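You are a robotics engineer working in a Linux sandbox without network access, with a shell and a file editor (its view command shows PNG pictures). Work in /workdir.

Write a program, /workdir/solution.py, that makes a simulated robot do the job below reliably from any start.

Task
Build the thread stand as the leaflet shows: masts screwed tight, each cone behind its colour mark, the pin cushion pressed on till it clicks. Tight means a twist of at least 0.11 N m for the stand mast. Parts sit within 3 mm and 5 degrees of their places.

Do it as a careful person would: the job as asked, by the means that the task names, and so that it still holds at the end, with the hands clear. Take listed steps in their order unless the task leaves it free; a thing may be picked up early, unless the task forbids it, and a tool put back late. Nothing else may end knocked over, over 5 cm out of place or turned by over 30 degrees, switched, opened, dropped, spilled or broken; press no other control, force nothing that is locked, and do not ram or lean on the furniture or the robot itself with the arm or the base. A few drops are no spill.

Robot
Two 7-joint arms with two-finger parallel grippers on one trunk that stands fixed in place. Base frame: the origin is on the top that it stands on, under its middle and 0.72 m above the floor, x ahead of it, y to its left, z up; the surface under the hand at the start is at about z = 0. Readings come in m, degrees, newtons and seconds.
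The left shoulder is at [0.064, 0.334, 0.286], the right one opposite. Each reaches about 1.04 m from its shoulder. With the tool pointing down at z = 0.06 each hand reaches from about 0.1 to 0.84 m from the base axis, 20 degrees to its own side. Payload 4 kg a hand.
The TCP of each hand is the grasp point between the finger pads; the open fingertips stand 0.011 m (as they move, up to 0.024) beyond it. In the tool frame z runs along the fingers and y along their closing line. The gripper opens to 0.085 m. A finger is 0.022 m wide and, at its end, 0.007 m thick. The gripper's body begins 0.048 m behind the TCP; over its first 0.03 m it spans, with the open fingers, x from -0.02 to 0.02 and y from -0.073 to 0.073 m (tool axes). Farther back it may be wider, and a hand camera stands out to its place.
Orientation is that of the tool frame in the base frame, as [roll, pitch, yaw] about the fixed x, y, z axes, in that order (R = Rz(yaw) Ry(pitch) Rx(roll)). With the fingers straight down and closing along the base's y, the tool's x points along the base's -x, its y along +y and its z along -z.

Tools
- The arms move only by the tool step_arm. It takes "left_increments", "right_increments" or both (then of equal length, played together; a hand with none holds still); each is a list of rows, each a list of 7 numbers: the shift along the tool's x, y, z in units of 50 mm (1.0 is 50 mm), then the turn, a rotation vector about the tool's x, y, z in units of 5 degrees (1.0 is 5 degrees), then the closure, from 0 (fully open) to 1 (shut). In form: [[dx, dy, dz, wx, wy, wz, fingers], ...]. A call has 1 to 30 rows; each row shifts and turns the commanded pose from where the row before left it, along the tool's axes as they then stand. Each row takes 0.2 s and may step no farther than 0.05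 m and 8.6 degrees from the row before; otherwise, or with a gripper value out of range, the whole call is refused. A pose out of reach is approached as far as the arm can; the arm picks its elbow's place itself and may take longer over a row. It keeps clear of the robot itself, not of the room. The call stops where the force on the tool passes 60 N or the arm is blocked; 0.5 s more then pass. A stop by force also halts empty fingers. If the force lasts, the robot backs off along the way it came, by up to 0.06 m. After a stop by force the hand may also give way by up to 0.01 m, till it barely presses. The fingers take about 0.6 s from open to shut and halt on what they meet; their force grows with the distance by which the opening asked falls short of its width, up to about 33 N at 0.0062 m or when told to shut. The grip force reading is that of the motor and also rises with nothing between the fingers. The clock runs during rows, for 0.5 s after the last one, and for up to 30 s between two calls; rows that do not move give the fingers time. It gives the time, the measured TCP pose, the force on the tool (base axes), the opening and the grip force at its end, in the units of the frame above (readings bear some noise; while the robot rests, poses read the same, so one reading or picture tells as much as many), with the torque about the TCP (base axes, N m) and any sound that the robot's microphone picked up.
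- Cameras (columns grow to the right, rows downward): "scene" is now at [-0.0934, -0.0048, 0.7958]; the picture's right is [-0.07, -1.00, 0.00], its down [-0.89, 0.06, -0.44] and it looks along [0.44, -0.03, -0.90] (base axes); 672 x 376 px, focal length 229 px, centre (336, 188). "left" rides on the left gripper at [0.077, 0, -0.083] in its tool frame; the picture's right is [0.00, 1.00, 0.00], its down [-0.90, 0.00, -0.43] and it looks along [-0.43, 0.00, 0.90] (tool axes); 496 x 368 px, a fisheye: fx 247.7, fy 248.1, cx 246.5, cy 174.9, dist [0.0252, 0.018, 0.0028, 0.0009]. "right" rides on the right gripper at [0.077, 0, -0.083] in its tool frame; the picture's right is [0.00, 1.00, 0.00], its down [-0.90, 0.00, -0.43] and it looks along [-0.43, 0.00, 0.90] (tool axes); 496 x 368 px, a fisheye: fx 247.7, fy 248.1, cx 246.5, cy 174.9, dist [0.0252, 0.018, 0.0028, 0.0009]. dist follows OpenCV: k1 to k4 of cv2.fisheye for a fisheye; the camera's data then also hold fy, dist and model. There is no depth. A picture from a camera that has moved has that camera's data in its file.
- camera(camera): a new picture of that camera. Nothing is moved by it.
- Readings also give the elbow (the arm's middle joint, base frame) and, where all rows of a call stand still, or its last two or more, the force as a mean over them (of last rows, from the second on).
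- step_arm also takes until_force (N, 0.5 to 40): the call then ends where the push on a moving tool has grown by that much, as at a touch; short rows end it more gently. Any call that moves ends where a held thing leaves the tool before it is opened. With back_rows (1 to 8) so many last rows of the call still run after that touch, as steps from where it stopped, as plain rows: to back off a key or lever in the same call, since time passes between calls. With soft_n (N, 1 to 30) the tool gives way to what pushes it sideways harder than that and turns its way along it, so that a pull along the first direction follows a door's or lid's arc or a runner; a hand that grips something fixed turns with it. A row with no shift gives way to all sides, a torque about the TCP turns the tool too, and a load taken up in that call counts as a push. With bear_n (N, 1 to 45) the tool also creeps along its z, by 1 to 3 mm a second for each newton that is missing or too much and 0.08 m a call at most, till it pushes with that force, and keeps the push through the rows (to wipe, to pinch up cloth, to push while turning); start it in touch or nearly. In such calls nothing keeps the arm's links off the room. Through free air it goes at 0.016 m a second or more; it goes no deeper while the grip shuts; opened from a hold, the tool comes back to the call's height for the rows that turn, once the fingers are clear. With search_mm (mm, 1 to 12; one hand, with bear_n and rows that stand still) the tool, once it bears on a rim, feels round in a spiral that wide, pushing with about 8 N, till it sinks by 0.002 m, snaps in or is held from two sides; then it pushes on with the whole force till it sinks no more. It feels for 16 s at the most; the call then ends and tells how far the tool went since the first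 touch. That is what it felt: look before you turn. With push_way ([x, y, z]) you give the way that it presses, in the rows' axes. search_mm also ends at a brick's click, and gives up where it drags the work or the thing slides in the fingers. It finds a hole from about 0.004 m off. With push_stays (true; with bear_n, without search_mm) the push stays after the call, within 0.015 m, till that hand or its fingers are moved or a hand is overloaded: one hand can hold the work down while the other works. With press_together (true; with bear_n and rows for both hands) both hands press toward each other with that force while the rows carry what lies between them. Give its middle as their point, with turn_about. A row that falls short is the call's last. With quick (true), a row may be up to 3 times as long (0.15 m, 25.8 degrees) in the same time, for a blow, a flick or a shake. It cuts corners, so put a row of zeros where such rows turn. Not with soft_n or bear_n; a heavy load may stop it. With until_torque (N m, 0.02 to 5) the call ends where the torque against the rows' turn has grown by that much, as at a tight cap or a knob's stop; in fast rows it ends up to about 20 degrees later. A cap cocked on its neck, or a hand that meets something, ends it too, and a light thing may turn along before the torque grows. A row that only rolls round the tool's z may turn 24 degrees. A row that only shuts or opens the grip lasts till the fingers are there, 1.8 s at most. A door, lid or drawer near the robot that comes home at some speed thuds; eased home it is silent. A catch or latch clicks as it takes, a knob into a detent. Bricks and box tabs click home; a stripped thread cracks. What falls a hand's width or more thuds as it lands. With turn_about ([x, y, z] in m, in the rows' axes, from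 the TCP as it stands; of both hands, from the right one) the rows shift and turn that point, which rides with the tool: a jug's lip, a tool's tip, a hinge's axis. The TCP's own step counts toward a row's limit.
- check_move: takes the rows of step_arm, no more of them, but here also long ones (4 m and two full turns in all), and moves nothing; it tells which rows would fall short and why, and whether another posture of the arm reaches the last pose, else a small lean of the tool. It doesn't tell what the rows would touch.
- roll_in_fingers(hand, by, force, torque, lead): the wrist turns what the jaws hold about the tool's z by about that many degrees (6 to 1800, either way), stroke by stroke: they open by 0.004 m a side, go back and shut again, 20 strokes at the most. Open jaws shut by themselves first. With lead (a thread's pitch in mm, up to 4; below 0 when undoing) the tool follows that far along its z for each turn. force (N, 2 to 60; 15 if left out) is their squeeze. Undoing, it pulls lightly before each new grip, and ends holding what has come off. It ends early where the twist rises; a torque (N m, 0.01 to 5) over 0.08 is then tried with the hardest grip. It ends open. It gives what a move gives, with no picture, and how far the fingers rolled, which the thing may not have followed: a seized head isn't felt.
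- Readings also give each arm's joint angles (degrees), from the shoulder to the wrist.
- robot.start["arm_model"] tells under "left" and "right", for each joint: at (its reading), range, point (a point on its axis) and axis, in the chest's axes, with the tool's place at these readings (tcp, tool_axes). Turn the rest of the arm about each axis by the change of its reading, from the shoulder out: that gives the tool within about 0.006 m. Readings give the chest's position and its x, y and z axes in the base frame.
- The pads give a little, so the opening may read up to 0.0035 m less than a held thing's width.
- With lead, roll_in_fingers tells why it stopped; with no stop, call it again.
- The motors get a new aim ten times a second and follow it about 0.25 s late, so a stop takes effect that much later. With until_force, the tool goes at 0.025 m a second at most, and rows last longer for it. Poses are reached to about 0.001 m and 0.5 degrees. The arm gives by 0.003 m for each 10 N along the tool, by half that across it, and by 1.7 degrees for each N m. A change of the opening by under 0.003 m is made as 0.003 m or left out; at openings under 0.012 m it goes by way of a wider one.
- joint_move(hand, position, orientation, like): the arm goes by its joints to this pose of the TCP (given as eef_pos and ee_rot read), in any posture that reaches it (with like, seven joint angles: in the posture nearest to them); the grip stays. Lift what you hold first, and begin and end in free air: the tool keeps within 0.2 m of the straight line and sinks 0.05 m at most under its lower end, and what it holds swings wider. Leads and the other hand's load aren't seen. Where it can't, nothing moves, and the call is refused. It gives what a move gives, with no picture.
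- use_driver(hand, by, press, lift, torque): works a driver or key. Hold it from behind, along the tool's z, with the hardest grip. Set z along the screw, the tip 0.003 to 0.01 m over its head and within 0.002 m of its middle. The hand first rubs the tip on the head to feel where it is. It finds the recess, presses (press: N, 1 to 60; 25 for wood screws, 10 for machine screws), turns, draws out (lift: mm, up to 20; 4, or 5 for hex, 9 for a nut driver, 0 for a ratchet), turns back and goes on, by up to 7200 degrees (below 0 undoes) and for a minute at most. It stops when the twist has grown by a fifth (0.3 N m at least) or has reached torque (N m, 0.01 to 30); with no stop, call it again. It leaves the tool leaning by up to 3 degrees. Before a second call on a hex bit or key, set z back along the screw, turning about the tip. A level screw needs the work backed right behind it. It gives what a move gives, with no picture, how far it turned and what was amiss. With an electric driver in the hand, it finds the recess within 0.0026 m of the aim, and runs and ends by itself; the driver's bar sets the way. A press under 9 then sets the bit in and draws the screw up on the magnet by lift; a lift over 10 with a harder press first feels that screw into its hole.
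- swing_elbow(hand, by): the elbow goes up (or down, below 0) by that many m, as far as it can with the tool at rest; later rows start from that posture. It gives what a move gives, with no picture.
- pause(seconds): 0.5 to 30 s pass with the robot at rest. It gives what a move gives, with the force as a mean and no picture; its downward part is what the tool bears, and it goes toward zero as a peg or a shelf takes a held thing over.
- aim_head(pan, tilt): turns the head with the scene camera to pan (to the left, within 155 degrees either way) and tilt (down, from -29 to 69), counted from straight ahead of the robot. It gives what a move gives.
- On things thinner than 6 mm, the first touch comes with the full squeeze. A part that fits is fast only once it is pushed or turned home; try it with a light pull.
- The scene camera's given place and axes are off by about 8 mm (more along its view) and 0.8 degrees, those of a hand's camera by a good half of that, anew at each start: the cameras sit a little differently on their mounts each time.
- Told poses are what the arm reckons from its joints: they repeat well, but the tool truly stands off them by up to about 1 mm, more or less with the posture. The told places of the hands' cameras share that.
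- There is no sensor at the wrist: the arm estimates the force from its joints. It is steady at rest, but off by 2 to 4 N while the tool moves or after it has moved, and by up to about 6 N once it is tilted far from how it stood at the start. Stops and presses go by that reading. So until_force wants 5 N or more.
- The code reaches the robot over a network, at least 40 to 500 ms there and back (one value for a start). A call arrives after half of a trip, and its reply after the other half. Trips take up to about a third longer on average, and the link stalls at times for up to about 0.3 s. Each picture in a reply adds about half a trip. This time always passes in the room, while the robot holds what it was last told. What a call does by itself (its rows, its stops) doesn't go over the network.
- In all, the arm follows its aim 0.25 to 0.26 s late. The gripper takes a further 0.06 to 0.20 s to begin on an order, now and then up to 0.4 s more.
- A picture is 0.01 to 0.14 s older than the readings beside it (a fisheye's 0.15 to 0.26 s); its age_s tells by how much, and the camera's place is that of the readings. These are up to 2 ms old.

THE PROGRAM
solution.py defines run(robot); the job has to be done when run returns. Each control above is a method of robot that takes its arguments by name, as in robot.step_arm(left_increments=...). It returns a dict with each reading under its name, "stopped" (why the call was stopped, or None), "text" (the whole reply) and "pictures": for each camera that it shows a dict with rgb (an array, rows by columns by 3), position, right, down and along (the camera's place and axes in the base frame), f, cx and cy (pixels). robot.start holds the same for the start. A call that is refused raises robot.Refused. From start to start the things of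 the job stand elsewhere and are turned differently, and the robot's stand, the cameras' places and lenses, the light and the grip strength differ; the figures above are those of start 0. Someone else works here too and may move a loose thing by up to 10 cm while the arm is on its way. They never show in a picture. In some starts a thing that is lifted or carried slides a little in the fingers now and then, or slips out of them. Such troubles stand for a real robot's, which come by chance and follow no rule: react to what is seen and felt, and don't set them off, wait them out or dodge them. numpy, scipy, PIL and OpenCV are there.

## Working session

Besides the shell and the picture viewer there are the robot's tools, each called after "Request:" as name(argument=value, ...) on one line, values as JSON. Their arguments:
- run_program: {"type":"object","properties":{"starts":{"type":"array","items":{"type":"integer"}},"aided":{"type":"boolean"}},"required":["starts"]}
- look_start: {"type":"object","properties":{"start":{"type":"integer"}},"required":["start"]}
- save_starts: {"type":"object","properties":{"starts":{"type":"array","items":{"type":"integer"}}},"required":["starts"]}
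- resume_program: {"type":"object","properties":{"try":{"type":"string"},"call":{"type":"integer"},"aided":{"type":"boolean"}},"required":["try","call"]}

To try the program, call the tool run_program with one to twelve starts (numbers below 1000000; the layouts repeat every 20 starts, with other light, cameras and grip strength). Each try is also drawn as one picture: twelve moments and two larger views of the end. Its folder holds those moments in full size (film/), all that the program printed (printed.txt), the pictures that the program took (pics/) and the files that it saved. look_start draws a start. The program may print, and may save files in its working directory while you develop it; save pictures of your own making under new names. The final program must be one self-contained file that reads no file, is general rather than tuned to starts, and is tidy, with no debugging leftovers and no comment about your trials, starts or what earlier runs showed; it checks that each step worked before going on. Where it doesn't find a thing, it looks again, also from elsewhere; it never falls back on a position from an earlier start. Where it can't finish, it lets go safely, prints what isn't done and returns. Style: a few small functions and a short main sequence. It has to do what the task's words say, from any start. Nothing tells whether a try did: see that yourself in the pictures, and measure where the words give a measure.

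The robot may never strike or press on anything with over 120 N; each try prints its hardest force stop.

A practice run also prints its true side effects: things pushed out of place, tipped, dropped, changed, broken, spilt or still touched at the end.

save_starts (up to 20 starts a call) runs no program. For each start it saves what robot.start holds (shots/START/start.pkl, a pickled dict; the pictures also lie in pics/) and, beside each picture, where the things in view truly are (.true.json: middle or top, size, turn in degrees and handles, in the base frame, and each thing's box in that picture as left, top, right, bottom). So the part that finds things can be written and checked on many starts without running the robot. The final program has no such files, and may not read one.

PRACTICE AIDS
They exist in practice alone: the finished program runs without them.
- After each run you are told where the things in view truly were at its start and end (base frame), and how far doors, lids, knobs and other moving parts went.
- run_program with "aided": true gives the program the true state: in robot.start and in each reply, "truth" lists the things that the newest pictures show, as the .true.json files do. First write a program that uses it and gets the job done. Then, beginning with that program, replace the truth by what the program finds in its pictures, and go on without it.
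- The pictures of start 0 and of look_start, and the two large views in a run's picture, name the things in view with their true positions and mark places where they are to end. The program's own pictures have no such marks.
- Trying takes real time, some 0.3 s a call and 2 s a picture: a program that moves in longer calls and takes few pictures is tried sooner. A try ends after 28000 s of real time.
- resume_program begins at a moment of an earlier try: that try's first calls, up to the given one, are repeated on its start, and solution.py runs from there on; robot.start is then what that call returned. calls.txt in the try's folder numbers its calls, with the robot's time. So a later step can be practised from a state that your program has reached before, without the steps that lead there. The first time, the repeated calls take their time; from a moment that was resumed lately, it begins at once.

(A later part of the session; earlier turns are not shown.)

View /tmp/s.png

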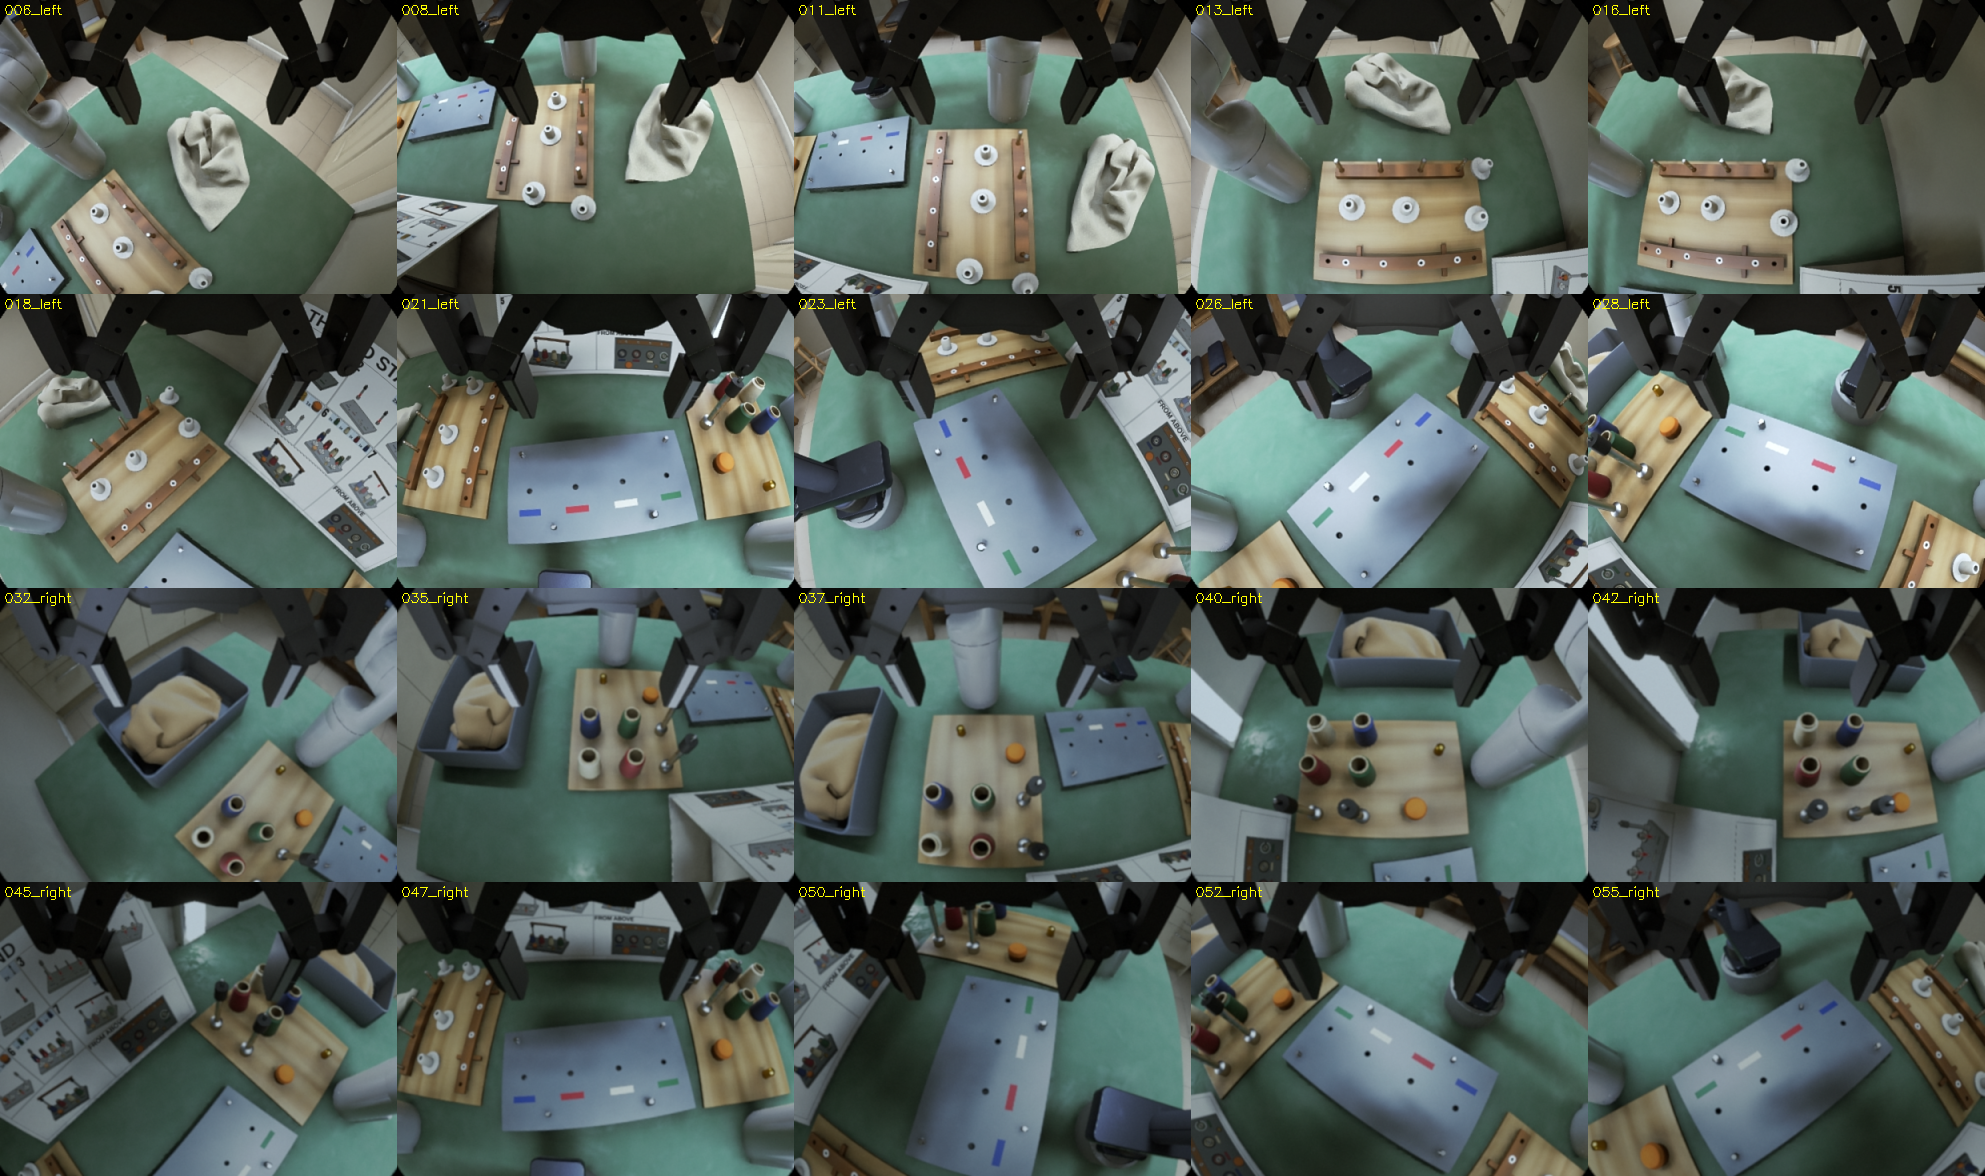

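Request:
run_program(starts=[21,22,23,25,26,27,29,30,32,33,35,36], aided=true)

```text
start 21: the program ran to its end; ended at 61 s after 46 calls; force stops 0; side effects: none; picture: runs/010_start21/film.png
truly, at the start (base frame, m): thread stand base middle [0.245, -0.085, 0.018], turned 23.0 degrees; spindle middle [0.22, 0.295, 0.038], turned 90.0 degrees; cone holder middle [0.189, 0.211, 0.024], turned 175.0 degrees; twist cone middle [0.336, -0.43, 0.041], turned 88.0 degrees; spindle middle [0.29, 0.295, 0.038], turned 90.0 degrees; cone holder middle [0.287, 0.222, 0.024], turned 90.0 degrees; twist cone middle [0.419, -0.359, 0.041], turned 88.0 degrees; spindle middle [0.36, 0.295, 0.038], turned 90.0 degrees; cone holder middle [0.385, 0.246, 0.024], turned -57.0 degrees; twist cone middle [0.416, -0.434, 0.041], turned 88.0 degrees; spindle middle [0.43, 0.295, 0.038], turned 90.0 degrees; cone holder middle [0.489, 0.233, 0.021], turned 82.0 degrees; twist cone middle [0.352, -0.362, 0.041], turned -165.0 degrees; thread guide bar middle [0.325, 0.137, 0.019], turned 0.0 degrees; thimble middle [0.174, -0.417, 0.02], turned -20.0 degrees; stand mast middle [0.422, -0.289, 0.077], turned 88.0 degrees
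truly, at the end (base frame, m): thread stand base middle [0.245, -0.085, 0.018], turned 23.0 degrees; spindle middle [0.22, 0.295, 0.038], turned 90.0 degrees; cone holder middle [0.189, 0.211, 0.024], turned 175.0 degrees; twist cone middle [0.336, -0.43, 0.041], turned 88.0 degrees; spindle middle [0.29, 0.295, 0.038], turned 90.0 degrees; cone holder middle [0.287, 0.222, 0.024], turned 90.0 degrees; twist cone middle [0.419, -0.359, 0.041], turned 88.0 degrees; spindle middle [0.36, 0.295, 0.038], turned 90.0 degrees; cone holder middle [0.385, 0.246, 0.024], turned -57.0 degrees; twist cone middle [0.416, -0.434, 0.041], turned 88.0 degrees; cone holder middle [0.489, 0.233, 0.021], turned 82.0 degrees; twist cone middle [0.352, -0.362, 0.041], turned -165.0 degrees; thread guide bar middle [0.325, 0.137, 0.019], turned 0.0 degrees; thimble middle [0.174, -0.417, 0.02], turned -20.0 degrees; stand mast middle [0.422, -0.289, 0.077], turned 88.0 degrees; stand mast middle [0.342, -0.285, 0.077], turned 88.0 degrees
 10, -5, 104, 1, 65, 84] {'right_increments': 4}   (1.4s)
      err [-0.7  0.1  0. ] [-0.2 -0.1 -0.1] ideal [  5.  10.   0. 105.  -0.  65.  85.] elbow off [-0.001 -0.007 -0.001]
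   #34 camera right  (0.5s)
   #35 step_arm right t=46.2 [0.3307, -0.1408, 0.2793] [-179.7, 0.0, 135.1] F[1.4, -1.1, -1.7] T[0.23, 0.33, 0.04] o=0.0853 g=0.2 j=[16, 6, -21, 106, 2, 69, 98] {'right_increments': 6}   (1.6s)
      err [ 0.7 -0.8 -0.7] [-0.21  0.21  0.1 ] ideal [ 36.   5.   0. 107.  -0.  68.  99.] elbow off [ 0.01  -0.012 -0.001]
   #36 camera right  (0.7s)
   #37 step_arm right t=48.0 [0.2452, -0.0857, 0.2187] [-179.7, -0.1, -179.9] F[0.8, -1.7, 0.0] T[0.44, 0.17, 0.07] o=0.0853 g=0.2 j=[24, 9, -32, 117, 6, 57, 121] {'right_increments': 6}   (1.1s)
      err [ 0.2 -0.7 -1.3] [-0.3  0.1  0.1] ideal [ 54.   6.   0. 117.  -0.  56. 126.] elbow off [ 0.026 -0.016 -0.002]
   #38 camera right  (0.7s)
   #39 step_arm right t=50.8 [0.2456, -0.0854, 0.1898] [180.0, -0.1, 109.8] F[1.4, -0.8, -1.7] T[0.22, 0.28, 0.03] o=0.0853 g=0.0 j=[33, 10, -22, 120, 5, 50, 52] {'right_increments': 9}   (1.8s)
      err [ 0.6 -0.4 -0.2] [ 0.09  0.03 -0.2 ] ideal [ 54.   9.   0. 121.  -0.  50.  56.] elbow off [ 0.022 -0.015 -0.001]
   #40 camera right  (0.6s)
   #41 step_arm right t=54.0 [0.2448, -0.085, 0.1997] [179.9, 0.3, 40.0] F[0.6, -1.6, -0.8] T[0.34, 0.26, -0.12] o=0.0853 g=0.1 j=[41, 9, -14, 119, 3, 52, -16] {'right_increments': 9}   (2.3s)
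      err [-0.2  0.  -0.3] [-0.27  0.17  0.  ] ideal [ 54.   8.   0. 120.  -0.  52. -14.] elbow off [ 0.013 -0.007 -0.   ]
   #42 camera right  (1.2s)
   #43 step_arm right t=56.4 [0.2441, -0.0846, 0.1895] [-179.9, -0.1, -30.3] F[1.6, -1.9, 1.1] T[0.37, 0.32, 0.07] o=0.0853 g=0.1 j=[48, 9, -5, 121, 1, 50, -84] {'right_increments': 9}   (1.5s)
      err [-0.9  0.4 -0.5] [ 0.04 -0.14 -0.3 ] ideal [ 54.   9.   0. 121.  -0.  50. -84.] elbow off [ 0.004 -0.004 -0.   ]
   #44 camera right  (0.6s)
   #45 step_arm right t=59.5 [0.3292, -0.4606, 0.3293] [-179.9, 0.0, 45.2] F[-0.5, -1.8, -2.1] T[0.29, 0.06, -0.02] o=0.0853 g=0.1 j=[74, -27, 71, 105, 25, 85, 38] {'right_increments': 10}   (2.0s)
      err [-0.8 -0.6 -0.7] [0.07 0.07 0.2 ] ideal [-25.  -2.   0. 104.  -0.  78.  70.] elbow off [-0.032 -0.18  -0.042]
   #46 swing_elbow right t=61.2 [0.3292, -0.4604, 0.3304] [-180.0, 0.1, 45.0] F[3.4, -2.2, -2.0] T[0.43, 0.68, 0.05] o=0.0853 g=0.0 j=[52, -9, 70, 105, 9, 78, 60] {'by': 0.2}  ['right hand out of reach, approached as far as the arm can: row 1'] (1.2s)

start 22: the program ran to its end; ended at 71 s after 46 calls; force stops 0; side effects: none; picture: runs/010_start22/film.png
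truly, at the start (base frame, m): thread stand base middle [0.335, 0.062, 0.018], turned -15.0 degrees; spindle middle [0.252, 0.39, 0.038], turned 89.0 degrees; cone holder middle [0.104, 0.43, 0.016], turned 139.0 degrees; twist cone middle [0.393, -0.333, 0.041], turned 86.0 degrees; spindle middle [0.322, 0.39, 0.038], turned 89.0 degrees; cone holder middle [0.318, 0.317, 0.024], turned 89.0 degrees; twist cone middle [0.478, -0.263, 0.041], turned 86.0 degrees; spindle middle [0.392, 0.389, 0.038], turned 89.0 degrees; cone holder middle [0.411, 0.308, 0.024], turned 110.0 degrees; twist cone middle [0.473, -0.338, 0.041], turned 86.0 degrees; spindle middle [0.462, 0.388, 0.038], turned 89.0 degrees; cone holder middle [0.483, 0.33, 0.024], turned 80.0 degrees; twist cone middle [0.398, -0.258, 0.041], turned 86.0 degrees; thread guide bar middle [0.355, 0.231, 0.019], turned -1.0 degrees; thimble middle [0.32, -0.153, 0.02], turned -64.0 degrees; stand mast middle [0.483, -0.194, 0.077], turned 86.0 degrees
truly, at the end (base frame, m): thread stand base middle [0.335, 0.062, 0.018], turned -15.0 degrees; spindle middle [0.252, 0.39, 0.038], turned 89.0 degrees; cone holder middle [0.104, 0.43, 0.016], turned 139.0 degrees; twist cone middle [0.393, -0.333, 0.041], turned 86.0 degrees; spindle middle [0.322, 0.39, 0.038], turned 89.0 degrees; cone holder middle [0.318, 0.317, 0.024], turned 89.0 degrees; twist cone middle [0.478, -0.263, 0.041], turned 86.0 degrees; spindle middle [0.392, 0.389, 0.038], turned 89.0 degrees; cone holder middle [0.411, 0.308, 0.024], turned 110.0 degrees; twist cone middle [0.473, -0.338, 0.041], turned 86.0 degrees; spindle middle [0.462, 0.388, 0.038], turned 89.0 degrees; cone holder middle [0.483, 0.33, 0.024], turned 80.0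 degrees; twist cone middle [0.398, -0.258, 0.041], turned 86.0 degrees; thread guide bar middle [0.355, 0.231, 0.019], turned -1.0 degrees; thimble middle [0.32, -0.153, 0.02], turned -64.0 degrees; stand mast middle [0.483, -0.194, 0.077], turned 86.0 degrees
.0851 g=0.1 j=[7, 10, 2, 104, 0, 65, 86] {'right_increments': 4}   (1.1s)
      err [ 0.2 -0.1  0. ] [ 0.   0.  -0.1] ideal [  5.  10.   0. 105.  -0.  65.  85.] elbow off [-0.001  0.    -0.001]
   #34 camera right  (1.1s)
   #35 step_arm right t=54.7 [0.329, -0.1399, 0.2799] [179.7, 0.0, 135.0] F[1.5, -0.7, 0.8] T[0.16, 0.13, -0.01] o=0.0851 g=0.1 j=[22, 5, -14, 106, 1, 68, 98] {'right_increments': 6}   (1.4s)
      err [-1.   0.1 -0.1] [ 0.21 -0.21  0.  ] ideal [ 36.   5.   0. 107.  -0.  68.  99.] elbow off [ 0.003 -0.009 -0.   ]
   #36 camera right  (0.8s)
   #37 step_arm right t=57.1 [0.3348, 0.0624, 0.2192] [-180.0, -0.2, -179.7] F[-1.5, 0.5, 0.9] T[0.02, -0.3, -0.1] o=0.0851 g=0.0 j=[38, 30, -26, 86, 14, 67, 114] {'right_increments': 6}   (1.3s)
      err [-0.2  0.4 -0.8] [-0.   0.2  0.3] ideal [ 56.  27.   0.  87.  -0.  66. 124.] elbow off [ 0.055 -0.032 -0.008]
   #38 camera right  (0.7s)
   #39 step_arm right t=60.1 [0.3353, 0.0617, 0.1897] [-180.0, 0.1, 109.6] F[0.5, 1.2, 1.2] T[-0.11, 0.01, -0.02] o=0.0851 g=0.1 j=[50, 30, -8, 90, 5, 61, 51] {'right_increments': 9}   (1.8s)
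      err [ 0.3 -0.3 -0.3] [-0.09 -0.03 -0.4 ] ideal [56. 29.  0. 90. -0. 61. 54.] elbow off [ 0.018 -0.012 -0.001]
   #40 camera right  (0.7s)
   #41 step_arm right t=63.0 [0.3351, 0.0615, 0.1999] [-179.9, 0.1, 40.1] F[-0.7, 1.2, -0.3] T[-0.02, -0.12, -0.07] o=0.0851 g=0.1 j=[60, 28, 8, 90, -4, 62, -11] {'right_increments': 9}   (1.7s)
      err [ 0.1 -0.5 -0.1] [0.01 0.14 0.1 ] ideal [ 56.  29.   0.  89.  -0.  62. -16.] elbow off [-0.012  0.009  0.001]
   #42 camera right  (0.8s)
   #43 step_arm right t=66.0 [0.335, 0.0619, 0.19] [180.0, 0.2, -30.4] F[-1.4, 1.0, 0.8] T[-0.13, -0.21, -0.1] o=0.0851 g=0.1 j=[71, 30, 26, 91, -15, 62, -72] {'right_increments': 9}   (1.6s)
      err [ 0.  -0.1  0. ] [ 0.1   0.17 -0.4 ] ideal [ 56.  29.   0.  90.  -0.  61. -86.] elbow off [-0.046  0.035 -0.005]
   #44 camera right  (0.8s)
   #45 step_arm right t=69.9 [0.3287, -0.4604, 0.3303] [179.9, -0.1, 44.8] F[0.4, 2.2, -0.1] T[-0.41, -0.03, -0.06] o=0.0851 g=0.1 j=[60, -13, 72, 105, 13, 79, 55] {'right_increments': 13}   (2.4s)
      err [-1.3 -0.4  0.3] [-0.   -0.14 -0.2 ] ideal [-25.  -2.   0. 104.  -0.  78.  70.] elbow off [-0.03  -0.086 -0.011]
   #46 swing_elbow right t=71.1 [0.3297, -0.46, 0.33] [179.9, 0.0, 44.7] F[0.0, 2.0, 1.2] T[-0.3, -0.22, 0.02] o=0.0851 g=0.1 j=[54, -10, 71, 105, 10, 78, 59] {'by': 0.2}  ['right hand out of reach, approached as far as the arm can: row 1'] (0.9s)

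start 23: the program ran to its end; ended at 76 s after 46 calls; force stops 0; side effects: none; picture: runs/010_start23/film.png
truly, at the start (base frame, m): thread stand base middle [0.258, -0.092, 0.018], turned -162.0 degrees; spindle middle [0.22, 0.295, 0.038], turned 90.0 degrees; cone holder middle [0.212, 0.222, 0.024], turned 90.0 degrees; twist cone middle [0.348, -0.428, 0.041], turned 90.0 degrees; spindle middle [0.29, 0.295, 0.038], turned 90.0 degrees; cone holder middle [0.287, 0.222, 0.024], turned 90.0 degrees; twist cone middle [0.428, -0.353, 0.041], turned 90.0 degrees; spindle middle [0.36, 0.295, 0.038], turned 90.0 degrees; cone holder middle [0.433, 0.191, 0.024], turned -152.0 degrees; twist cone middle [0.428, -0.428, 0.041], turned 90.0 degrees; spindle middle [0.43, 0.295, 0.038], turned 90.0 degrees; cone holder middle [0.485, 0.331, 0.021], turned -26.0 degrees; twist cone middle [0.348, -0.353, 0.041], turned 90.0 degrees; thread guide bar middle [0.325, 0.137, 0.019], turned 0.0 degrees; thimble middle [0.261, -0.417, 0.02], turned -164.0 degrees; stand mast middle [0.428, -0.283, 0.077], turned 90.0 degrees
truly, at the end (base frame, m): thread stand base middle [0.258, -0.092, 0.018], turned -162.0 degrees; spindle middle [0.22, 0.295, 0.038], turned 90.0 degrees; cone holder middle [0.212, 0.222, 0.024], turned 90.0 degrees; twist cone middle [0.348, -0.428, 0.041], turned 90.0 degrees; spindle middle [0.29, 0.295, 0.038], turned 90.0 degrees; cone holder middle [0.287, 0.222, 0.024], turned 90.0 degrees; twist cone middle [0.428, -0.353, 0.041], turned 90.0 degrees; cone holder middle [0.433, 0.191, 0.024], turned -152.0 degrees; twist cone middle [0.428, -0.428, 0.041], turned 90.0 degrees; cone holder middle [0.485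, 0.331, 0.021], turned -26.0 degrees; twist cone middle [0.348, -0.353, 0.041], turned 90.0 degrees; thread guide bar middle [0.325, 0.137, 0.019], turned 0.0 degrees; thimble middle [0.261, -0.417, 0.02], turned -164.0 degrees; stand mast middle [0.428, -0.283, 0.077], turned 90.0 degrees; stand mast middle [0.348, -0.283, 0.077], turned 90.0 degrees; pin cushion middle [0.275, -0.319, 0.023], turned 117.0 degrees
j=[17, 10, 15, 105, -3, 66, 89] {'right_increments': 4}   (1.9s)
      err [ 0.7 -0.3 -0.7] [-0.2 -0.   0.1] ideal [  5.  10.   0. 105.  -0.  65.  85.] elbow off [-0.001  0.014 -0.001]
   #34 camera right  (1.0s)
   #35 step_arm right t=59.9 [0.33, -0.1399, 0.2797] [179.8, 0.3, 135.3] F[-0.2, -1.0, 0.8] T[0.3, -0.11, 0.05] o=0.0851 g=0.0 j=[33, 5, -3, 106, 1, 68, 100] {'right_increments': 6}   (1.3s)
      err [ 0.   0.1 -0.3] [-0.07 -0.35  0.3 ] ideal [ 36.   5.   0. 107.  -0.  68.  99.] elbow off [ 0.    -0.002 -0.   ]
   #36 camera right  (0.8s)
   #37 step_arm right t=62.1 [0.2574, -0.092, 0.2195] [-179.7, 0.2, -179.7] F[0.8, 0.6, 1.2] T[-0.1, 0.09, -0.15] o=0.0851 g=0.1 j=[39, 7, -13, 117, 2, 56, 127] {'right_increments': 6}   (1.4s)
      err [-0.6  0.  -0.5] [-0.3 -0.2  0.3] ideal [ 51.   7.   0. 117.  -0.  56. 129.] elbow off [ 0.009 -0.006 -0.001]
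   #38 camera right  (0.7s)
   #39 step_arm right t=65.0 [0.2577, -0.092, 0.1893] [-179.8, 0.2, 110.0] F[-0.8, 0.1, 2.8] T[-0.04, -0.34, -0.06] o=0.0851 g=0.0 j=[48, 10, -3, 120, 1, 50, 59] {'right_increments': 9}   (1.7s)
      err [-0.3  0.  -0.7] [-0.26  0.12 -0.  ] ideal [ 51.   9.   0. 120.  -0.  50.  59.] elbow off [ 0.004 -0.002 -0.   ]
   #40 camera right  (0.6s)
   #41 step_arm right t=67.8 [0.2583, -0.0918, 0.2001] [-179.8, -0.1, 40.0] F[-1.0, -0.6, 1.4] T[0.05, -0.22, -0.09] o=0.0851 g=0.1 j=[54, 8, 4, 120, -1, 52, -9] {'right_increments': 9}   (1.8s)
      err [0.3 0.2 0.1] [0.22 0.05 0.  ] ideal [ 51.   8.   0. 119.  -0.  52. -11.] elbow off [-0.003  0.001 -0.   ]
   #42 camera right  (0.7s)
   #43 step_arm right t=70.7 [0.2582, -0.0918, 0.1895] [179.8, 0.0, -30.1] F[-1.8, 0.5, 2.3] T[-0.03, -0.34, 0.23] o=0.0851 g=0.0 j=[64, 9, 16, 121, -3, 50, -76] {'right_increments': 9}   (1.6s)
      err [ 0.2  0.2 -0.5] [-0.17  0.1  -0.1 ] ideal [ 51.   9.   0. 120.  -0.  50. -81.] elbow off [-0.011  0.011  0.   ]
   #44 camera right  (0.6s)
   #45 step_arm right t=74.0 [0.3291, -0.4607, 0.3297] [-179.8, 0.1, 44.8] F[-0.6, -0.1, 0.3] T[0.03, -0.28, 0.05] o=0.0851 g=0.0 j=[76, -29, 70, 105, 27, 86, 34] {'right_increments': 10}   (1.9s)
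      err [-0.9 -0.7 -0.3] [ 0.07  0.21 -0.2 ] ideal [-25.  -2.   0. 104.  -0.  78.  70.] elbow off [-0.03  -0.196 -0.05 ]
   #46 swing_elbow right t=75.9 [0.3293, -0.46, 0.3298] [-179.9, 0.2, 44.8] F[-1.1, -0.3, 0.9] T[0.12, -0.27, 0.02] o=0.0851 g=0.0 j=[53, -9, 71, 105, 9, 78, 60] {'by': 0.2}  ['right hand out of reach, approached as far as the arm can: row 1'] (1.2s)

start 25: the program ran to its end; ended at 64 s after 46 calls; force stops 0; side effects: none; picture: runs/010_start25/film.png
truly, at the start (base frame, m): thread stand base middle [0.354, -0.061, 0.018], turned -173.0 degrees; spindle middle [0.27, 0.295, 0.038], turned 90.0 degrees; cone holder middle [0.213, 0.297, 0.021], turned -56.0 degrees; twist cone middle [0.405, -0.44, 0.041], turned 90.0 degrees; spindle middle [0.34, 0.295, 0.038], turned 90.0 degrees; cone holder middle [0.273, 0.216, 0.024], turned -2.0 degrees; twist cone middle [0.485, -0.365, 0.041], turned 90.0 degrees; spindle middle [0.41, 0.295, 0.038], turned 90.0 degrees; cone holder middle [0.413, 0.222, 0.024], turned 90.0 degrees; twist cone middle [0.485, -0.44, 0.041], turned 90.0 degrees; spindle middle [0.48, 0.295, 0.038], turned 90.0 degrees; cone holder middle [0.532, 0.325, 0.022], turned 53.0 degrees; twist cone middle [0.42, -0.371, 0.041], turned 140.0 degrees; thread guide bar middle [0.375, 0.137, 0.019], turned 0.0 degrees; thimble middle [0.334, -0.261, 0.02], turned 155.0 degrees; stand mast middle [0.485, -0.295, 0.077], turned 90.0 degrees
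truly, at the end (base frame, m): thread stand base middle [0.354, -0.061, 0.018], turned -173.0 degrees; spindle middle [0.27, 0.295, 0.038], turned 90.0 degrees; cone holder middle [0.213, 0.297, 0.021], turned -56.0 degrees; twist cone middle [0.405, -0.44, 0.041], turned 90.0 degrees; spindle middle [0.34, 0.295, 0.038], turned 90.0 degrees; cone holder middle [0.273, 0.216, 0.024], turned -2.0 degrees; twist cone middle [0.485, -0.365, 0.041], turned 90.0 degrees; spindle middle [0.41, 0.295, 0.038], turned 90.0 degrees; cone holder middle [0.413, 0.222, 0.024], turned 90.0 degrees; twist cone middle [0.485, -0.44, 0.041], turned 90.0 degrees; cone holder middle [0.532, 0.325, 0.022], turned 53.0 degrees; twist cone middle [0.42, -0.371, 0.041], turned 140.0 degrees; thread guide bar middle [0.375, 0.137, 0.019], turned 0.0 degrees; thimble middle [0.334, -0.261, 0.02], turned 155.0 degrees; stand mast middle [0.485, -0.295, 0.077], turned 90.0 degrees; stand mast middle [0.405, -0.295, 0.077], turned 90.0 degrees
o=0.085 g=0.0 j=[14, 10, 12, 104, -2, 66, 88] {'right_increments': 4}   (1.1s)
      err [ 0.7 -0.6 -0.6] [0.  0.3 0. ] ideal [  5.  10.   0. 105.  -0.  65.  85.] elbow off [ 0.001  0.011 -0.002]
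   #34 camera right  (0.7s)
   #35 step_arm right t=50.0 [0.3294, -0.1399, 0.2794] [179.8, 0.2, 135.1] F[-0.5, -0.6, 0.9] T[0.2, -0.14, -0.05] o=0.085 g=0.1 j=[30, 5, -5, 107, 1, 68, 99] {'right_increments': 6}   (1.4s)
      err [-0.6  0.1 -0.6] [ 0.   -0.28  0.1 ] ideal [ 36.   5.   0. 107.  -0.  68.  99.] elbow off [ 0.001 -0.004 -0.   ]
   #36 camera right  (0.6s)
   #37 step_arm right t=52.0 [0.3542, -0.0606, 0.2193] [179.9, -0.3, -179.7] F[-0.9, -0.8, -0.5] T[0.07, -0.25, 0.05] o=0.085 g=0.0 j=[33, 18, -12, 102, 4, 60, 134] {'right_increments': 6}   (1.3s)
      err [ 0.2  0.4 -0.7] [0.1 0.3 0.3] ideal [ 43.  17.   0. 103.  -0.  60. 137.] elbow off [ 0.017 -0.016 -0.001]
   #38 camera right  (1.3s)
   #39 step_arm right t=54.5 [0.3536, -0.0609, 0.1895] [-179.9, -0.1, 109.8] F[0.7, -0.2, -0.1] T[0.01, 0.01, -0.1] o=0.085 g=0.1 j=[43, 20, 1, 106, -1, 55, 68] {'right_increments': 9}   (1.8s)
      err [-0.4  0.1 -0.5] [ 0.06  0.13 -0.2 ] ideal [ 43.  20.   0. 106.  -0.  55.  67.] elbow off [0. 0. 0.]
   #40 camera right  (0.9s)
   #41 step_arm right t=57.0 [0.3537, -0.0614, 0.2] [-179.7, 0.0, 39.9] F[-0.2, -0.2, 1.3] T[0.12, 0.06, -0.25] o=0.085 g=0.0 j=[55, 19, 17, 105, -7, 57, 5] {'right_increments': 9}   (1.7s)
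      err [-0.3 -0.4  0. ] [ 0.23  0.19 -0.1 ] ideal [ 43.  19.   0. 105.   0.  56.  -3.] elbow off [-0.019  0.02  -0.001]
   #42 camera right  (1.2s)
   #43 step_arm right t=59.5 [0.3539, -0.061, 0.1896] [-179.8, 0.0, -30.1] F[0.1, -0.4, 0.9] T[0.03, -0.02, -0.04] o=0.085 g=0.1 j=[67, 21, 33, 107, -14, 56, -58] {'right_increments': 9}   (1.6s)
      err [-0.1  0.  -0.4] [ 0.17 -0.1  -0.1 ] ideal [ 43.  20.   0. 106.  -0.  55. -73.] elbow off [-0.04   0.048 -0.005]
   #44 camera right  (0.8s)
   #45 step_arm right t=63.0 [0.3305, -0.459, 0.3305] [179.9, 0.0, 44.7] F[-0.2, 0.3, -0.6] T[-0.05, -0.07, -0.04] o=0.085 g=0.0 j=[67, -19, 73, 105, 18, 81, 47] {'right_increments': 10}   (2.2s)
      err [0.5 1.  0.5] [-0.07 -0.07 -0.3 ] ideal [-25.  -2.   0. 104.  -0.  78.  70.] elbow off [-0.033 -0.124 -0.02 ]
   #46 swing_elbow right t=64.4 [0.3304, -0.4591, 0.3304] [179.9, 0.0, 44.7] F[-2.0, -0.8, 0.8] T[-0.03, -0.32, -0.08] o=0.085 g=0.1 j=[53, -9, 70, 105, 9, 78, 60] {'by': 0.2}  ['right hand out of reach, approached as far as the arm can: row 1'] (1.0s)

start 26: the program ran to its end; ended at 62 s after 46 calls; force stops 0; side effects: none; picture: runs/010_start26/film.png
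truly, at the start (base frame, m): thread stand base middle [0.305, -0.054, 0.018], turned -19.0 degrees; spindle middle [0.22, 0.345, 0.038], turned 90.0 degrees; cone holder middle [0.169, 0.251, 0.023], turned -56.0 degrees; twist cone middle [0.355, -0.39, 0.041], turned 90.0 degrees; spindle middle [0.29, 0.345, 0.038], turned 90.0 degrees; cone holder middle [0.287, 0.272, 0.024], turned 90.0 degrees; twist cone middle [0.427, -0.329, 0.041], turned 100.0 degrees; spindle middle [0.36, 0.345, 0.038], turned 90.0 degrees; cone holder middle [0.163, 0.34, 0.021], turned 62.0 degrees; twist cone middle [0.435, -0.39, 0.041], turned 90.0 degrees; spindle middle [0.43, 0.345, 0.038], turned 90.0 degrees; cone holder middle [0.397, 0.275, 0.024], turned 11.0 degrees; twist cone middle [0.355, -0.315, 0.041], turned 90.0 degrees; thread guide bar middle [0.325, 0.187, 0.019], turned 0.0 degrees; thimble middle [0.201, -0.25, 0.02], turned 65.0 degrees; stand mast middle [0.435, -0.245, 0.077], turned 90.0 degrees
truly, at the end (base frame, m): thread stand base middle [0.305, -0.054, 0.018], turned -19.0 degrees; spindle middle [0.22, 0.345, 0.038], turned 90.0 degrees; cone holder middle [0.169, 0.251, 0.023], turned -56.0 degrees; twist cone middle [0.355, -0.39, 0.041], turned 90.0 degrees; spindle middle [0.29, 0.345, 0.038], turned 90.0 degrees; cone holder middle [0.287, 0.272, 0.024], turned 90.0 degrees; twist cone middle [0.427, -0.329, 0.041], turned 100.0 degrees; spindle middle [0.36, 0.345, 0.038], turned 90.0 degrees; cone holder middle [0.163, 0.34, 0.021], turned 62.0 degrees; twist cone middle [0.435, -0.39, 0.041], turned 90.0 degrees; cone holder middle [0.397, 0.275, 0.024], turned 11.0 degrees; twist cone middle [0.355, -0.315, 0.041], turned 90.0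 degrees; thread guide bar middle [0.325, 0.187, 0.019], turned 0.0 degrees; thimble middle [0.201, -0.25, 0.02], turned 65.0 degrees; stand mast middle [0.435, -0.245, 0.077], turned 90.0 degrees; stand mast middle [0.355, -0.245, 0.077], turned 90.0 degrees
-4, 104, 1, 66, 84] {'right_increments': 4}   (1.1s)
      err [ 0.4 -0.3 -0.9] [-0.1  0.2 -0.1] ideal [  5.  10.   0. 105.  -0.  65.  85.] elbow off [ 0.002 -0.007 -0.002]
   #34 camera right  (0.8s)
   #35 step_arm right t=47.5 [0.3293, -0.1395, 0.2794] [179.9, 0.3, 134.9] F[-0.3, 0.3, 0.8] T[-0.11, -0.12, 0.0] o=0.0852 g=0.0 j=[16, 6, -21, 106, 3, 68, 97] {'right_increments': 6}   (1.3s)
      err [-0.7  0.5 -0.6] [-0.14 -0.28 -0.1 ] ideal [ 36.   5.   0. 107.  -0.  68.  99.] elbow off [ 0.008 -0.012 -0.   ]
   #36 camera right  (0.6s)
   #37 step_arm right t=49.3 [0.3054, -0.0533, 0.2192] [179.9, -0.2, 180.0] F[0.6, 0.2, 1.0] T[0.07, -0.02, 0.03] o=0.0852 g=0.1 j=[24, 17, -31, 107, 10, 59, 122] {'right_increments': 6}   (1.4s)
      err [ 0.4  0.7 -0.8] [ 0.1  0.2 -0. ] ideal [ 49.  14.   0. 108.  -0.  58. 131.] elbow off [ 0.042 -0.031 -0.005]
   #38 camera right  (0.8s)
   #39 step_arm right t=51.8 [0.3049, -0.0541, 0.1892] [179.9, 0.2, 110.0] F[-0.8, -0.4, 0.6] T[0.03, -0.05, 0.07] o=0.0852 g=0.1 j=[35, 18, -17, 110, 6, 53, 55] {'right_increments': 9}   (1.8s)
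      err [-0.1 -0.1 -0.8] [-0.15 -0.16  0.  ] ideal [ 49.  16.   0. 111.   0.  53.  61.] elbow off [ 0.023 -0.019 -0.002]
   #40 camera right  (0.7s)
   #41 step_arm right t=54.3 [0.3051, -0.0538, 0.1993] [-179.9, 0.1, 40.1] F[-1.0, 0.6, -0.2] T[-0.03, -0.21, -0.12] o=0.0852 g=0.0 j=[45, 16, -4, 110, 1, 55, -9] {'right_increments': 9}   (1.7s)
      err [ 0.1  0.2 -0.7] [0.01 0.14 0.1 ] ideal [ 49.  16.   0. 110.  -0.  55.  -9.] elbow off [ 0.006 -0.005 -0.   ]
   #42 camera right  (0.9s)
   #43 step_arm right t=56.9 [0.3046, -0.0541, 0.1901] [179.8, 0.2, -30.1] F[-1.2, -0.3, 1.1] T[0.0, -0.33, -0.03] o=0.0852 g=0.1 j=[55, 16, 9, 111, -3, 53, -75] {'right_increments': 9}   (1.7s)
      err [-0.4 -0.1  0.1] [-0.07  0.27 -0.1 ] ideal [ 49.  16.   0. 111.   0.  53. -79.] elbow off [-0.009  0.009 -0.001]
   #44 camera right  (0.9s)
   #45 step_arm right t=60.5 [0.3295, -0.4595, 0.3302] [179.8, -0.1, 44.9] F[-2.4, 0.5, 0.8] T[-0.03, -0.47, 0.03] o=0.0852 g=0.1 j=[68, -20, 73, 105, 19, 81, 46] {'right_increments': 10}   (2.2s)
      err [-0.5  0.5  0.2] [-0.07 -0.21 -0.1 ] ideal [-25.  -2.   0. 104.  -0.  78.  70.] elbow off [-0.036 -0.13  -0.023]
   #46 swing_elbow right t=61.8 [0.3297, -0.4596, 0.3302] [179.9, -0.1, 44.9] F[-1.6, -0.1, 0.9] T[0.01, -0.25, 0.09] o=0.0852 g=0.1 j=[57, -11, 72, 105, 11, 79, 57] {'by': 0.2}  ['right hand out of reach, approached as far as the arm can: row 1'] (0.9s)

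start 27: the program ran to its end; ended at 66 s after 46 calls; force stops 0; side effects: none; picture: runs/010_start27/film.png
truly, at the start (base frame, m): thread stand base middle [0.235, -0.031, 0.018], turned -113.0 degrees; spindle middle [0.22, 0.345, 0.038], turned 90.0 degrees; cone holder middle [0.167, 0.257, 0.022], turned 125.0 degrees; twist cone middle [0.355, -0.39, 0.041], turned 90.0 degrees; spindle middle [0.29, 0.345, 0.038], turned 90.0 degrees; cone holder middle [0.265, 0.243, 0.024], turned 17.0 degrees; twist cone middle [0.434, -0.298, 0.041], turned 69.0 degrees; spindle middle [0.36, 0.345, 0.038], turned 90.0 degrees; cone holder middle [0.388, 0.268, 0.024], turned 154.0 degrees; twist cone middle [0.435, -0.39, 0.041], turned 90.0 degrees; spindle middle [0.43, 0.345, 0.038], turned 90.0 degrees; cone holder middle [0.47, 0.256, 0.024], turned 23.0 degrees; twist cone middle [0.363, -0.306, 0.041], turned -146.0 degrees; thread guide bar middle [0.325, 0.187, 0.019], turned 0.0 degrees; thimble middle [0.268, -0.395, 0.02], turned 104.0 degrees; stand mast middle [0.435, -0.245, 0.077], turned 90.0 degrees
truly, at the end (base frame, m): thread stand base middle [0.235, -0.031, 0.018], turned -113.0 degrees; spindle middle [0.22, 0.345, 0.038], turned 90.0 degrees; cone holder middle [0.167, 0.257, 0.022], turned 125.0 degrees; twist cone middle [0.355, -0.39, 0.041], turned 90.0 degrees; spindle middle [0.29, 0.345, 0.038], turned 90.0 degrees; cone holder middle [0.265, 0.243, 0.024], turned 17.0 degrees; twist cone middle [0.434, -0.298, 0.041], turned 69.0 degrees; cone holder middle [0.388, 0.268, 0.024], turned 154.0 degrees; twist cone middle [0.435, -0.39, 0.041], turned 90.0 degrees; cone holder middle [0.47, 0.256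, 0.024], turned 23.0 degrees; twist cone middle [0.363, -0.306, 0.041], turned -146.0 degrees; thread guide bar middle [0.325, 0.187, 0.019], turned 0.0 degrees; thimble middle [0.268, -0.395, 0.02], turned 104.0 degrees; stand mast middle [0.435, -0.245, 0.077], turned 90.0 degrees; stand mast middle [0.355, -0.245, 0.077], turned 90.0 degrees; pin cushion middle [0.253, -0.264, 0.023], turned -157.0 degrees
 104, 1, 66, 85] {'right_increments': 4}   (1.0s)
      err [ 0.8 -0.4 -0.6] [-0.   0.2  0.1] ideal [  5.  10.   0. 105.  -0.  65.  85.] elbow off [ 0.002 -0.006 -0.002]
   #34 camera right  (0.7s)
   #35 step_arm right t=50.2 [0.3299, -0.1401, 0.2795] [180.0, 0.4, 135.3] F[-0.9, 0.6, -0.2] T[0.0, -0.26, 0.08] o=0.0853 g=0.0 j=[17, 6, -20, 106, 3, 68, 97] {'right_increments': 6}   (1.3s)
      err [-0.1 -0.1 -0.5] [-0.28 -0.28  0.3 ] ideal [ 36.   5.   0. 107.  -0.  68.  99.] elbow off [ 0.007 -0.011 -0.   ]
   #36 camera right  (0.6s)
   #37 step_arm right t=52.3 [0.2342, -0.0311, 0.2197] [-179.7, 0.2, -179.7] F[0.3, 1.0, 0.4] T[-0.09, 0.04, 0.01] o=0.0853 g=0.1 j=[32, 14, -34, 110, 10, 58, 110] {'right_increments': 6}   (1.2s)
      err [-0.8 -0.1 -0.3] [-0.3 -0.2  0.3] ideal [ 61.  11.   0. 111.   0.  57. 119.] elbow off [ 0.043 -0.021 -0.003]
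   #38 camera right  (0.7s)
   #39 step_arm right t=55.0 [0.2347, -0.0311, 0.1892] [-179.8, 0.0, 109.9] F[0.0, 0.1, -0.1] T[-0.12, 0.0, 0.08] o=0.0853 g=0.0 j=[43, 15, -20, 114, 7, 52, 43] {'right_increments': 9}   (1.8s)
      err [-0.3 -0.1 -0.8] [-0.07  0.19 -0.1 ] ideal [ 61.  14.   0. 114.  -0.  52.  49.] elbow off [ 0.03  -0.015 -0.003]
   #40 camera right  (1.3s)
   #41 step_arm right t=57.7 [0.2349, -0.0308, 0.1997] [-179.9, 0.0, 39.8] F[-0.1, 0.5, -1.5] T[-0.06, -0.03, -0.08] o=0.0853 g=0.1 j=[52, 13, -8, 113, 2, 54, -22] {'right_increments': 9}   (1.7s)
      err [-0.1  0.2 -0.3] [ 0.08  0.06 -0.2 ] ideal [ 61.  13.   0. 113.  -0.  54. -21.] elbow off [ 0.012 -0.007  0.   ]
   #42 camera right  (1.0s)
   #43 step_arm right t=60.3 [0.2348, -0.0311, 0.1899] [179.8, 0.0, -30.1] F[-0.9, 1.7, -0.5] T[-0.07, -0.18, -0.05] o=0.0853 g=0.0 j=[62, 14, 3, 115, -1, 52, -89] {'right_increments': 9}   (1.6s)
      err [-0.2 -0.1 -0.1] [-0.17  0.1  -0.1 ] ideal [ 61.  14.   0. 114.  -0.  52. -91.] elbow off [-0.002  0.002 -0.   ]
   #44 camera right  (0.8s)
   #45 step_arm right t=63.6 [0.3293, -0.4612, 0.3288] [-179.7, -0.1, 45.0] F[-0.4, 1.4, -0.8] T[-0.1, -0.19, -0.12] o=0.0853 g=0.0 j=[76, -28, 71, 105, 26, 86, 36] {'right_increments': 11}   (2.0s)
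      err [-0.7 -1.2 -1.2] [0.28 0.14 0.  ] ideal [-25.  -2.   0. 104.  -0.  78.  70.] elbow off [-0.032 -0.189 -0.046]
   #46 swing_elbow right t=66.2 [0.3297, -0.4604, 0.33] [179.9, -0.2, 44.9] F[-0.7, 1.5, -0.5] T[-0.07, -0.16, -0.05] o=0.0853 g=0.1 j=[32, -4, 55, 105, 4, 78, 67] {'by': 0.2}  ['right hand out of reach, approached as far as the arm can: row 1'] (1.7s)

start 29: the program ran to its end; ended at 67 s after 46 calls; force stops 0; side effects: none; picture: runs/010_start29/film.png
truly, at the start (base frame, m): thread stand base middle [0.332, 0.012, 0.018], turned -172.0 degrees; spindle middle [0.27, 0.345, 0.038], turned 90.0 degrees; cone holder middle [0.229, 0.241, 0.024], turned -109.0 degrees; twist cone middle [0.405, -0.39, 0.041], turned 90.0 degrees; spindle middle [0.34, 0.345, 0.038], turned 90.0 degrees; cone holder middle [0.337, 0.272, 0.024], turned 90.0 degrees; twist cone middle [0.485, -0.315, 0.041], turned 90.0 degrees; spindle middle [0.41, 0.345, 0.038], turned 90.0 degrees; cone holder middle [0.409, 0.284, 0.024], turned -168.0 degrees; twist cone middle [0.485, -0.39, 0.041], turned 90.0 degrees; spindle middle [0.48, 0.345, 0.038], turned 90.0 degrees; cone holder middle [0.531, 0.266, 0.023], turned 159.0 degrees; twist cone middle [0.405, -0.315, 0.041], turned 90.0 degrees; thread guide bar middle [0.375, 0.187, 0.019], turned 0.0 degrees; thimble middle [0.239, -0.374, 0.02], turned -31.0 degrees; stand mast middle [0.485, -0.245, 0.077], turned 90.0 degrees
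truly, at the end (base frame, m): thread stand base middle [0.332, 0.012, 0.018], turned -172.0 degrees; spindle middle [0.27, 0.345, 0.038], turned 90.0 degrees; cone holder middle [0.229, 0.241, 0.024], turned -109.0 degrees; twist cone middle [0.405, -0.39, 0.041], turned 90.0 degrees; spindle middle [0.34, 0.345, 0.038], turned 90.0 degrees; cone holder middle [0.337, 0.272, 0.024], turned 90.0 degrees; twist cone middle [0.485, -0.315, 0.041], turned 90.0 degrees; spindle middle [0.41, 0.345, 0.038], turned 90.0 degrees; cone holder middle [0.409, 0.284, 0.024], turned -168.0 degrees; twist cone middle [0.485, -0.39, 0.041], turned 90.0 degrees; cone holder middle [0.531, 0.266, 0.023], turned 159.0 degrees; twist cone middle [0.405, -0.315, 0.041], turned 90.0 degrees; thread guide bar middle [0.375, 0.187, 0.019], turned 0.0 degrees; thimble middle [0.239, -0.374, 0.02], turned -31.0 degrees; stand mast middle [0.485, -0.245, 0.077], turned 90.0 degrees; stand mast middle [0.405, -0.245, 0.077], turned 90.0 degrees
, 10, 2, 104, 0, 65, 86] {'right_increments': 4}   (1.1s)
      err [ 0.9 -0.3 -0.4] [-0.1  0.  -0.2] ideal [  5.  10.   0. 105.  -0.  65.  85.] elbow off [ 0.     0.    -0.001]
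   #34 camera right  (0.8s)
   #35 step_arm right t=51.1 [0.3297, -0.1408, 0.2795] [-179.9, -0.1, 135.1] F[-1.2, -1.0, -0.3] T[0.2, -0.2, -0.06] o=0.0851 g=0.0 j=[22, 6, -14, 106, 1, 68, 99] {'right_increments': 6}   (1.7s)
      err [-0.3 -0.8 -0.5] [-0.    0.14  0.1 ] ideal [ 36.   5.   0. 107.  -0.  68.  99.] elbow off [ 0.006 -0.008 -0.   ]
   #36 camera right  (0.8s)
   #37 step_arm right t=53.2 [0.3319, 0.0121, 0.2197] [-180.0, 0.1, -179.9] F[-0.6, 0.0, 1.3] T[-0.04, -0.15, 0.05] o=0.0851 g=0.0 j=[34, 24, -25, 95, 12, 63, 118] {'right_increments': 6}   (1.2s)
      err [-0.1  0.1 -0.3] [ 0.  -0.1  0.1] ideal [ 52.  22.   0.  95.  -0.  62. 128.] elbow off [ 0.044 -0.032 -0.006]
   #38 camera right  (0.9s)
   #39 step_arm right t=56.7 [0.3317, 0.0122, 0.1906] [179.8, 0.1, 109.8] F[-1.4, -1.6, 0.2] T[0.22, -0.22, -0.05] o=0.0851 g=0.1 j=[45, 25, -10, 98, 5, 57, 54] {'right_increments': 9}   (2.1s)
      err [-0.3  0.2  0.6] [-0.03 -0.22 -0.2 ] ideal [52. 24.  0. 98. -0. 57. 58.] elbow off [ 0.018 -0.014 -0.   ]
   #40 camera right  (0.8s)
   #41 step_arm right t=59.5 [0.3317, 0.0119, 0.1995] [-179.8, 0.1, 39.9] F[0.6, -2.9, 0.2] T[0.34, 0.15, -0.11] o=0.0851 g=0.0 j=[56, 23, 7, 98, -4, 59, -8] {'right_increments': 9}   (1.6s)
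      err [-0.3 -0.1 -0.5] [ 0.09  0.21 -0.1 ] ideal [ 52.  24.   0.  97.  -0.  59. -12.] elbow off [-0.009  0.007  0.   ]
   #42 camera right  (0.7s)
   #43 step_arm right t=62.2 [0.3315, 0.0122, 0.1898] [-180.0, 0.1, -30.2] F[-0.1, 0.6, -1.6] T[-0.1, 0.03, 0.0] o=0.0851 g=0.1 j=[68, 25, 24, 99, -12, 58, -70] {'right_increments': 9}   (1.5s)
      err [-0.5  0.2 -0.2] [ 0.05  0.09 -0.2 ] ideal [ 52.  24.   0.  98.  -0.  57. -82.] elbow off [-0.038  0.033 -0.003]
   #44 camera right  (0.6s)
   #45 step_arm right t=65.3 [0.3289, -0.4607, 0.329] [-179.7, -0.2, 44.8] F[-1.3, -2.7, -0.5] T[0.36, -0.16, -0.02] o=0.0851 g=0.0 j=[68, -20, 73, 105, 19, 82, 46] {'right_increments': 11}   (1.9s)
      err [-1.1 -0.7 -1. ] [ 0.35  0.07 -0.2 ] ideal [-25.  -2.   0. 104.  -0.  78.  70.] elbow off [-0.035 -0.136 -0.025]
   #46 swing_elbow right t=66.7 [0.3292, -0.4598, 0.3296] [180.0, -0.1, 44.9] F[-1.3, -3.5, 0.2] T[0.52, -0.17, 0.04] o=0.0851 g=0.1 j=[58, -12, 72, 105, 11, 79, 57] {'by': 0.2}  ['right hand out of reach, approached as far as the arm can: row 1'] (1.0s)

start 30: the program ran to its end; ended at 80 s after 46 calls; force stops 0; side effects: none; picture: runs/010_start30/film.png
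truly, at the start (base frame, m): thread stand base middle [0.282, 0.029, 0.018], turned -11.0 degrees; spindle middle [0.22, 0.395, 0.038], turned 90.0 degrees; cone holder middle [0.161, 0.407, 0.021], turned -35.0 degrees; twist cone middle [0.355, -0.34, 0.041], turned 90.0 degrees; spindle middle [0.29, 0.395, 0.038], turned 90.0 degrees; cone holder middle [0.252, 0.3, 0.024], turned 113.0 degrees; twist cone middle [0.449, -0.262, 0.041], turned -142.0 degrees; spindle middle [0.36, 0.395, 0.038], turned 90.0 degrees; cone holder middle [0.357, 0.296, 0.024], turned -53.0 degrees; twist cone middle [0.435, -0.34, 0.041], turned 90.0 degrees; spindle middle [0.43, 0.395, 0.038], turned 90.0 degrees; cone holder middle [0.458, 0.351, 0.024], turned -88.0 degrees; twist cone middle [0.355, -0.265, 0.041], turned 90.0 degrees; thread guide bar middle [0.325, 0.237, 0.019], turned 0.0 degrees; thimble middle [0.374, -0.4, 0.009], turned -10.0 degrees; stand mast middle [0.435, -0.195, 0.077], turned 90.0 degrees
truly, at the end (base frame, m): thread stand base middle [0.282, 0.029, 0.018], turned -11.0 degrees; spindle middle [0.22, 0.395, 0.038], turned 90.0 degrees; cone holder middle [0.161, 0.407, 0.021], turned -35.0 degrees; twist cone middle [0.355, -0.34, 0.041], turned 90.0 degrees; spindle middle [0.29, 0.395, 0.038], turned 90.0 degrees; cone holder middle [0.252, 0.3, 0.024], turned 113.0 degrees; twist cone middle [0.449, -0.262, 0.041], turned -142.0 degrees; spindle middle [0.36, 0.395, 0.038], turned 90.0 degrees; cone holder middle [0.357, 0.296, 0.024], turned -53.0 degrees; twist cone middle [0.435, -0.34, 0.041], turned 90.0 degrees; cone holder middle [0.458, 0.351, 0.024], turned -88.0 degrees; twist cone middle [0.355, -0.265, 0.041], turned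 90.0 degrees; thread guide bar middle [0.325, 0.237, 0.019], turned 0.0 degrees; thimble middle [0.374, -0.4, 0.009], turned -10.0 degrees; stand mast middle [0.435, -0.195, 0.077], turned 90.0 degrees; stand mast middle [0.355, -0.195, 0.077], turned 90.0 degrees
 2, 104, 0, 65, 86] {'right_increments': 4}   (1.8s)
      err [ 0.2 -0.3 -0.3] [-0.1 -0.2 -0.2] ideal [  5.  10.   0. 105.  -0.  65.  85.] elbow off [-0.001  0.    -0.001]
   #34 camera right  (0.9s)
   #35 step_arm right t=61.2 [0.3311, -0.1408, 0.2794] [-179.8, 0.0, 134.9] F[0.3, -0.3, -1.3] T[-0.01, -0.05, -0.16] o=0.0851 g=0.2 j=[21, 6, -15, 106, 2, 69, 98] {'right_increments': 6}   (1.9s)
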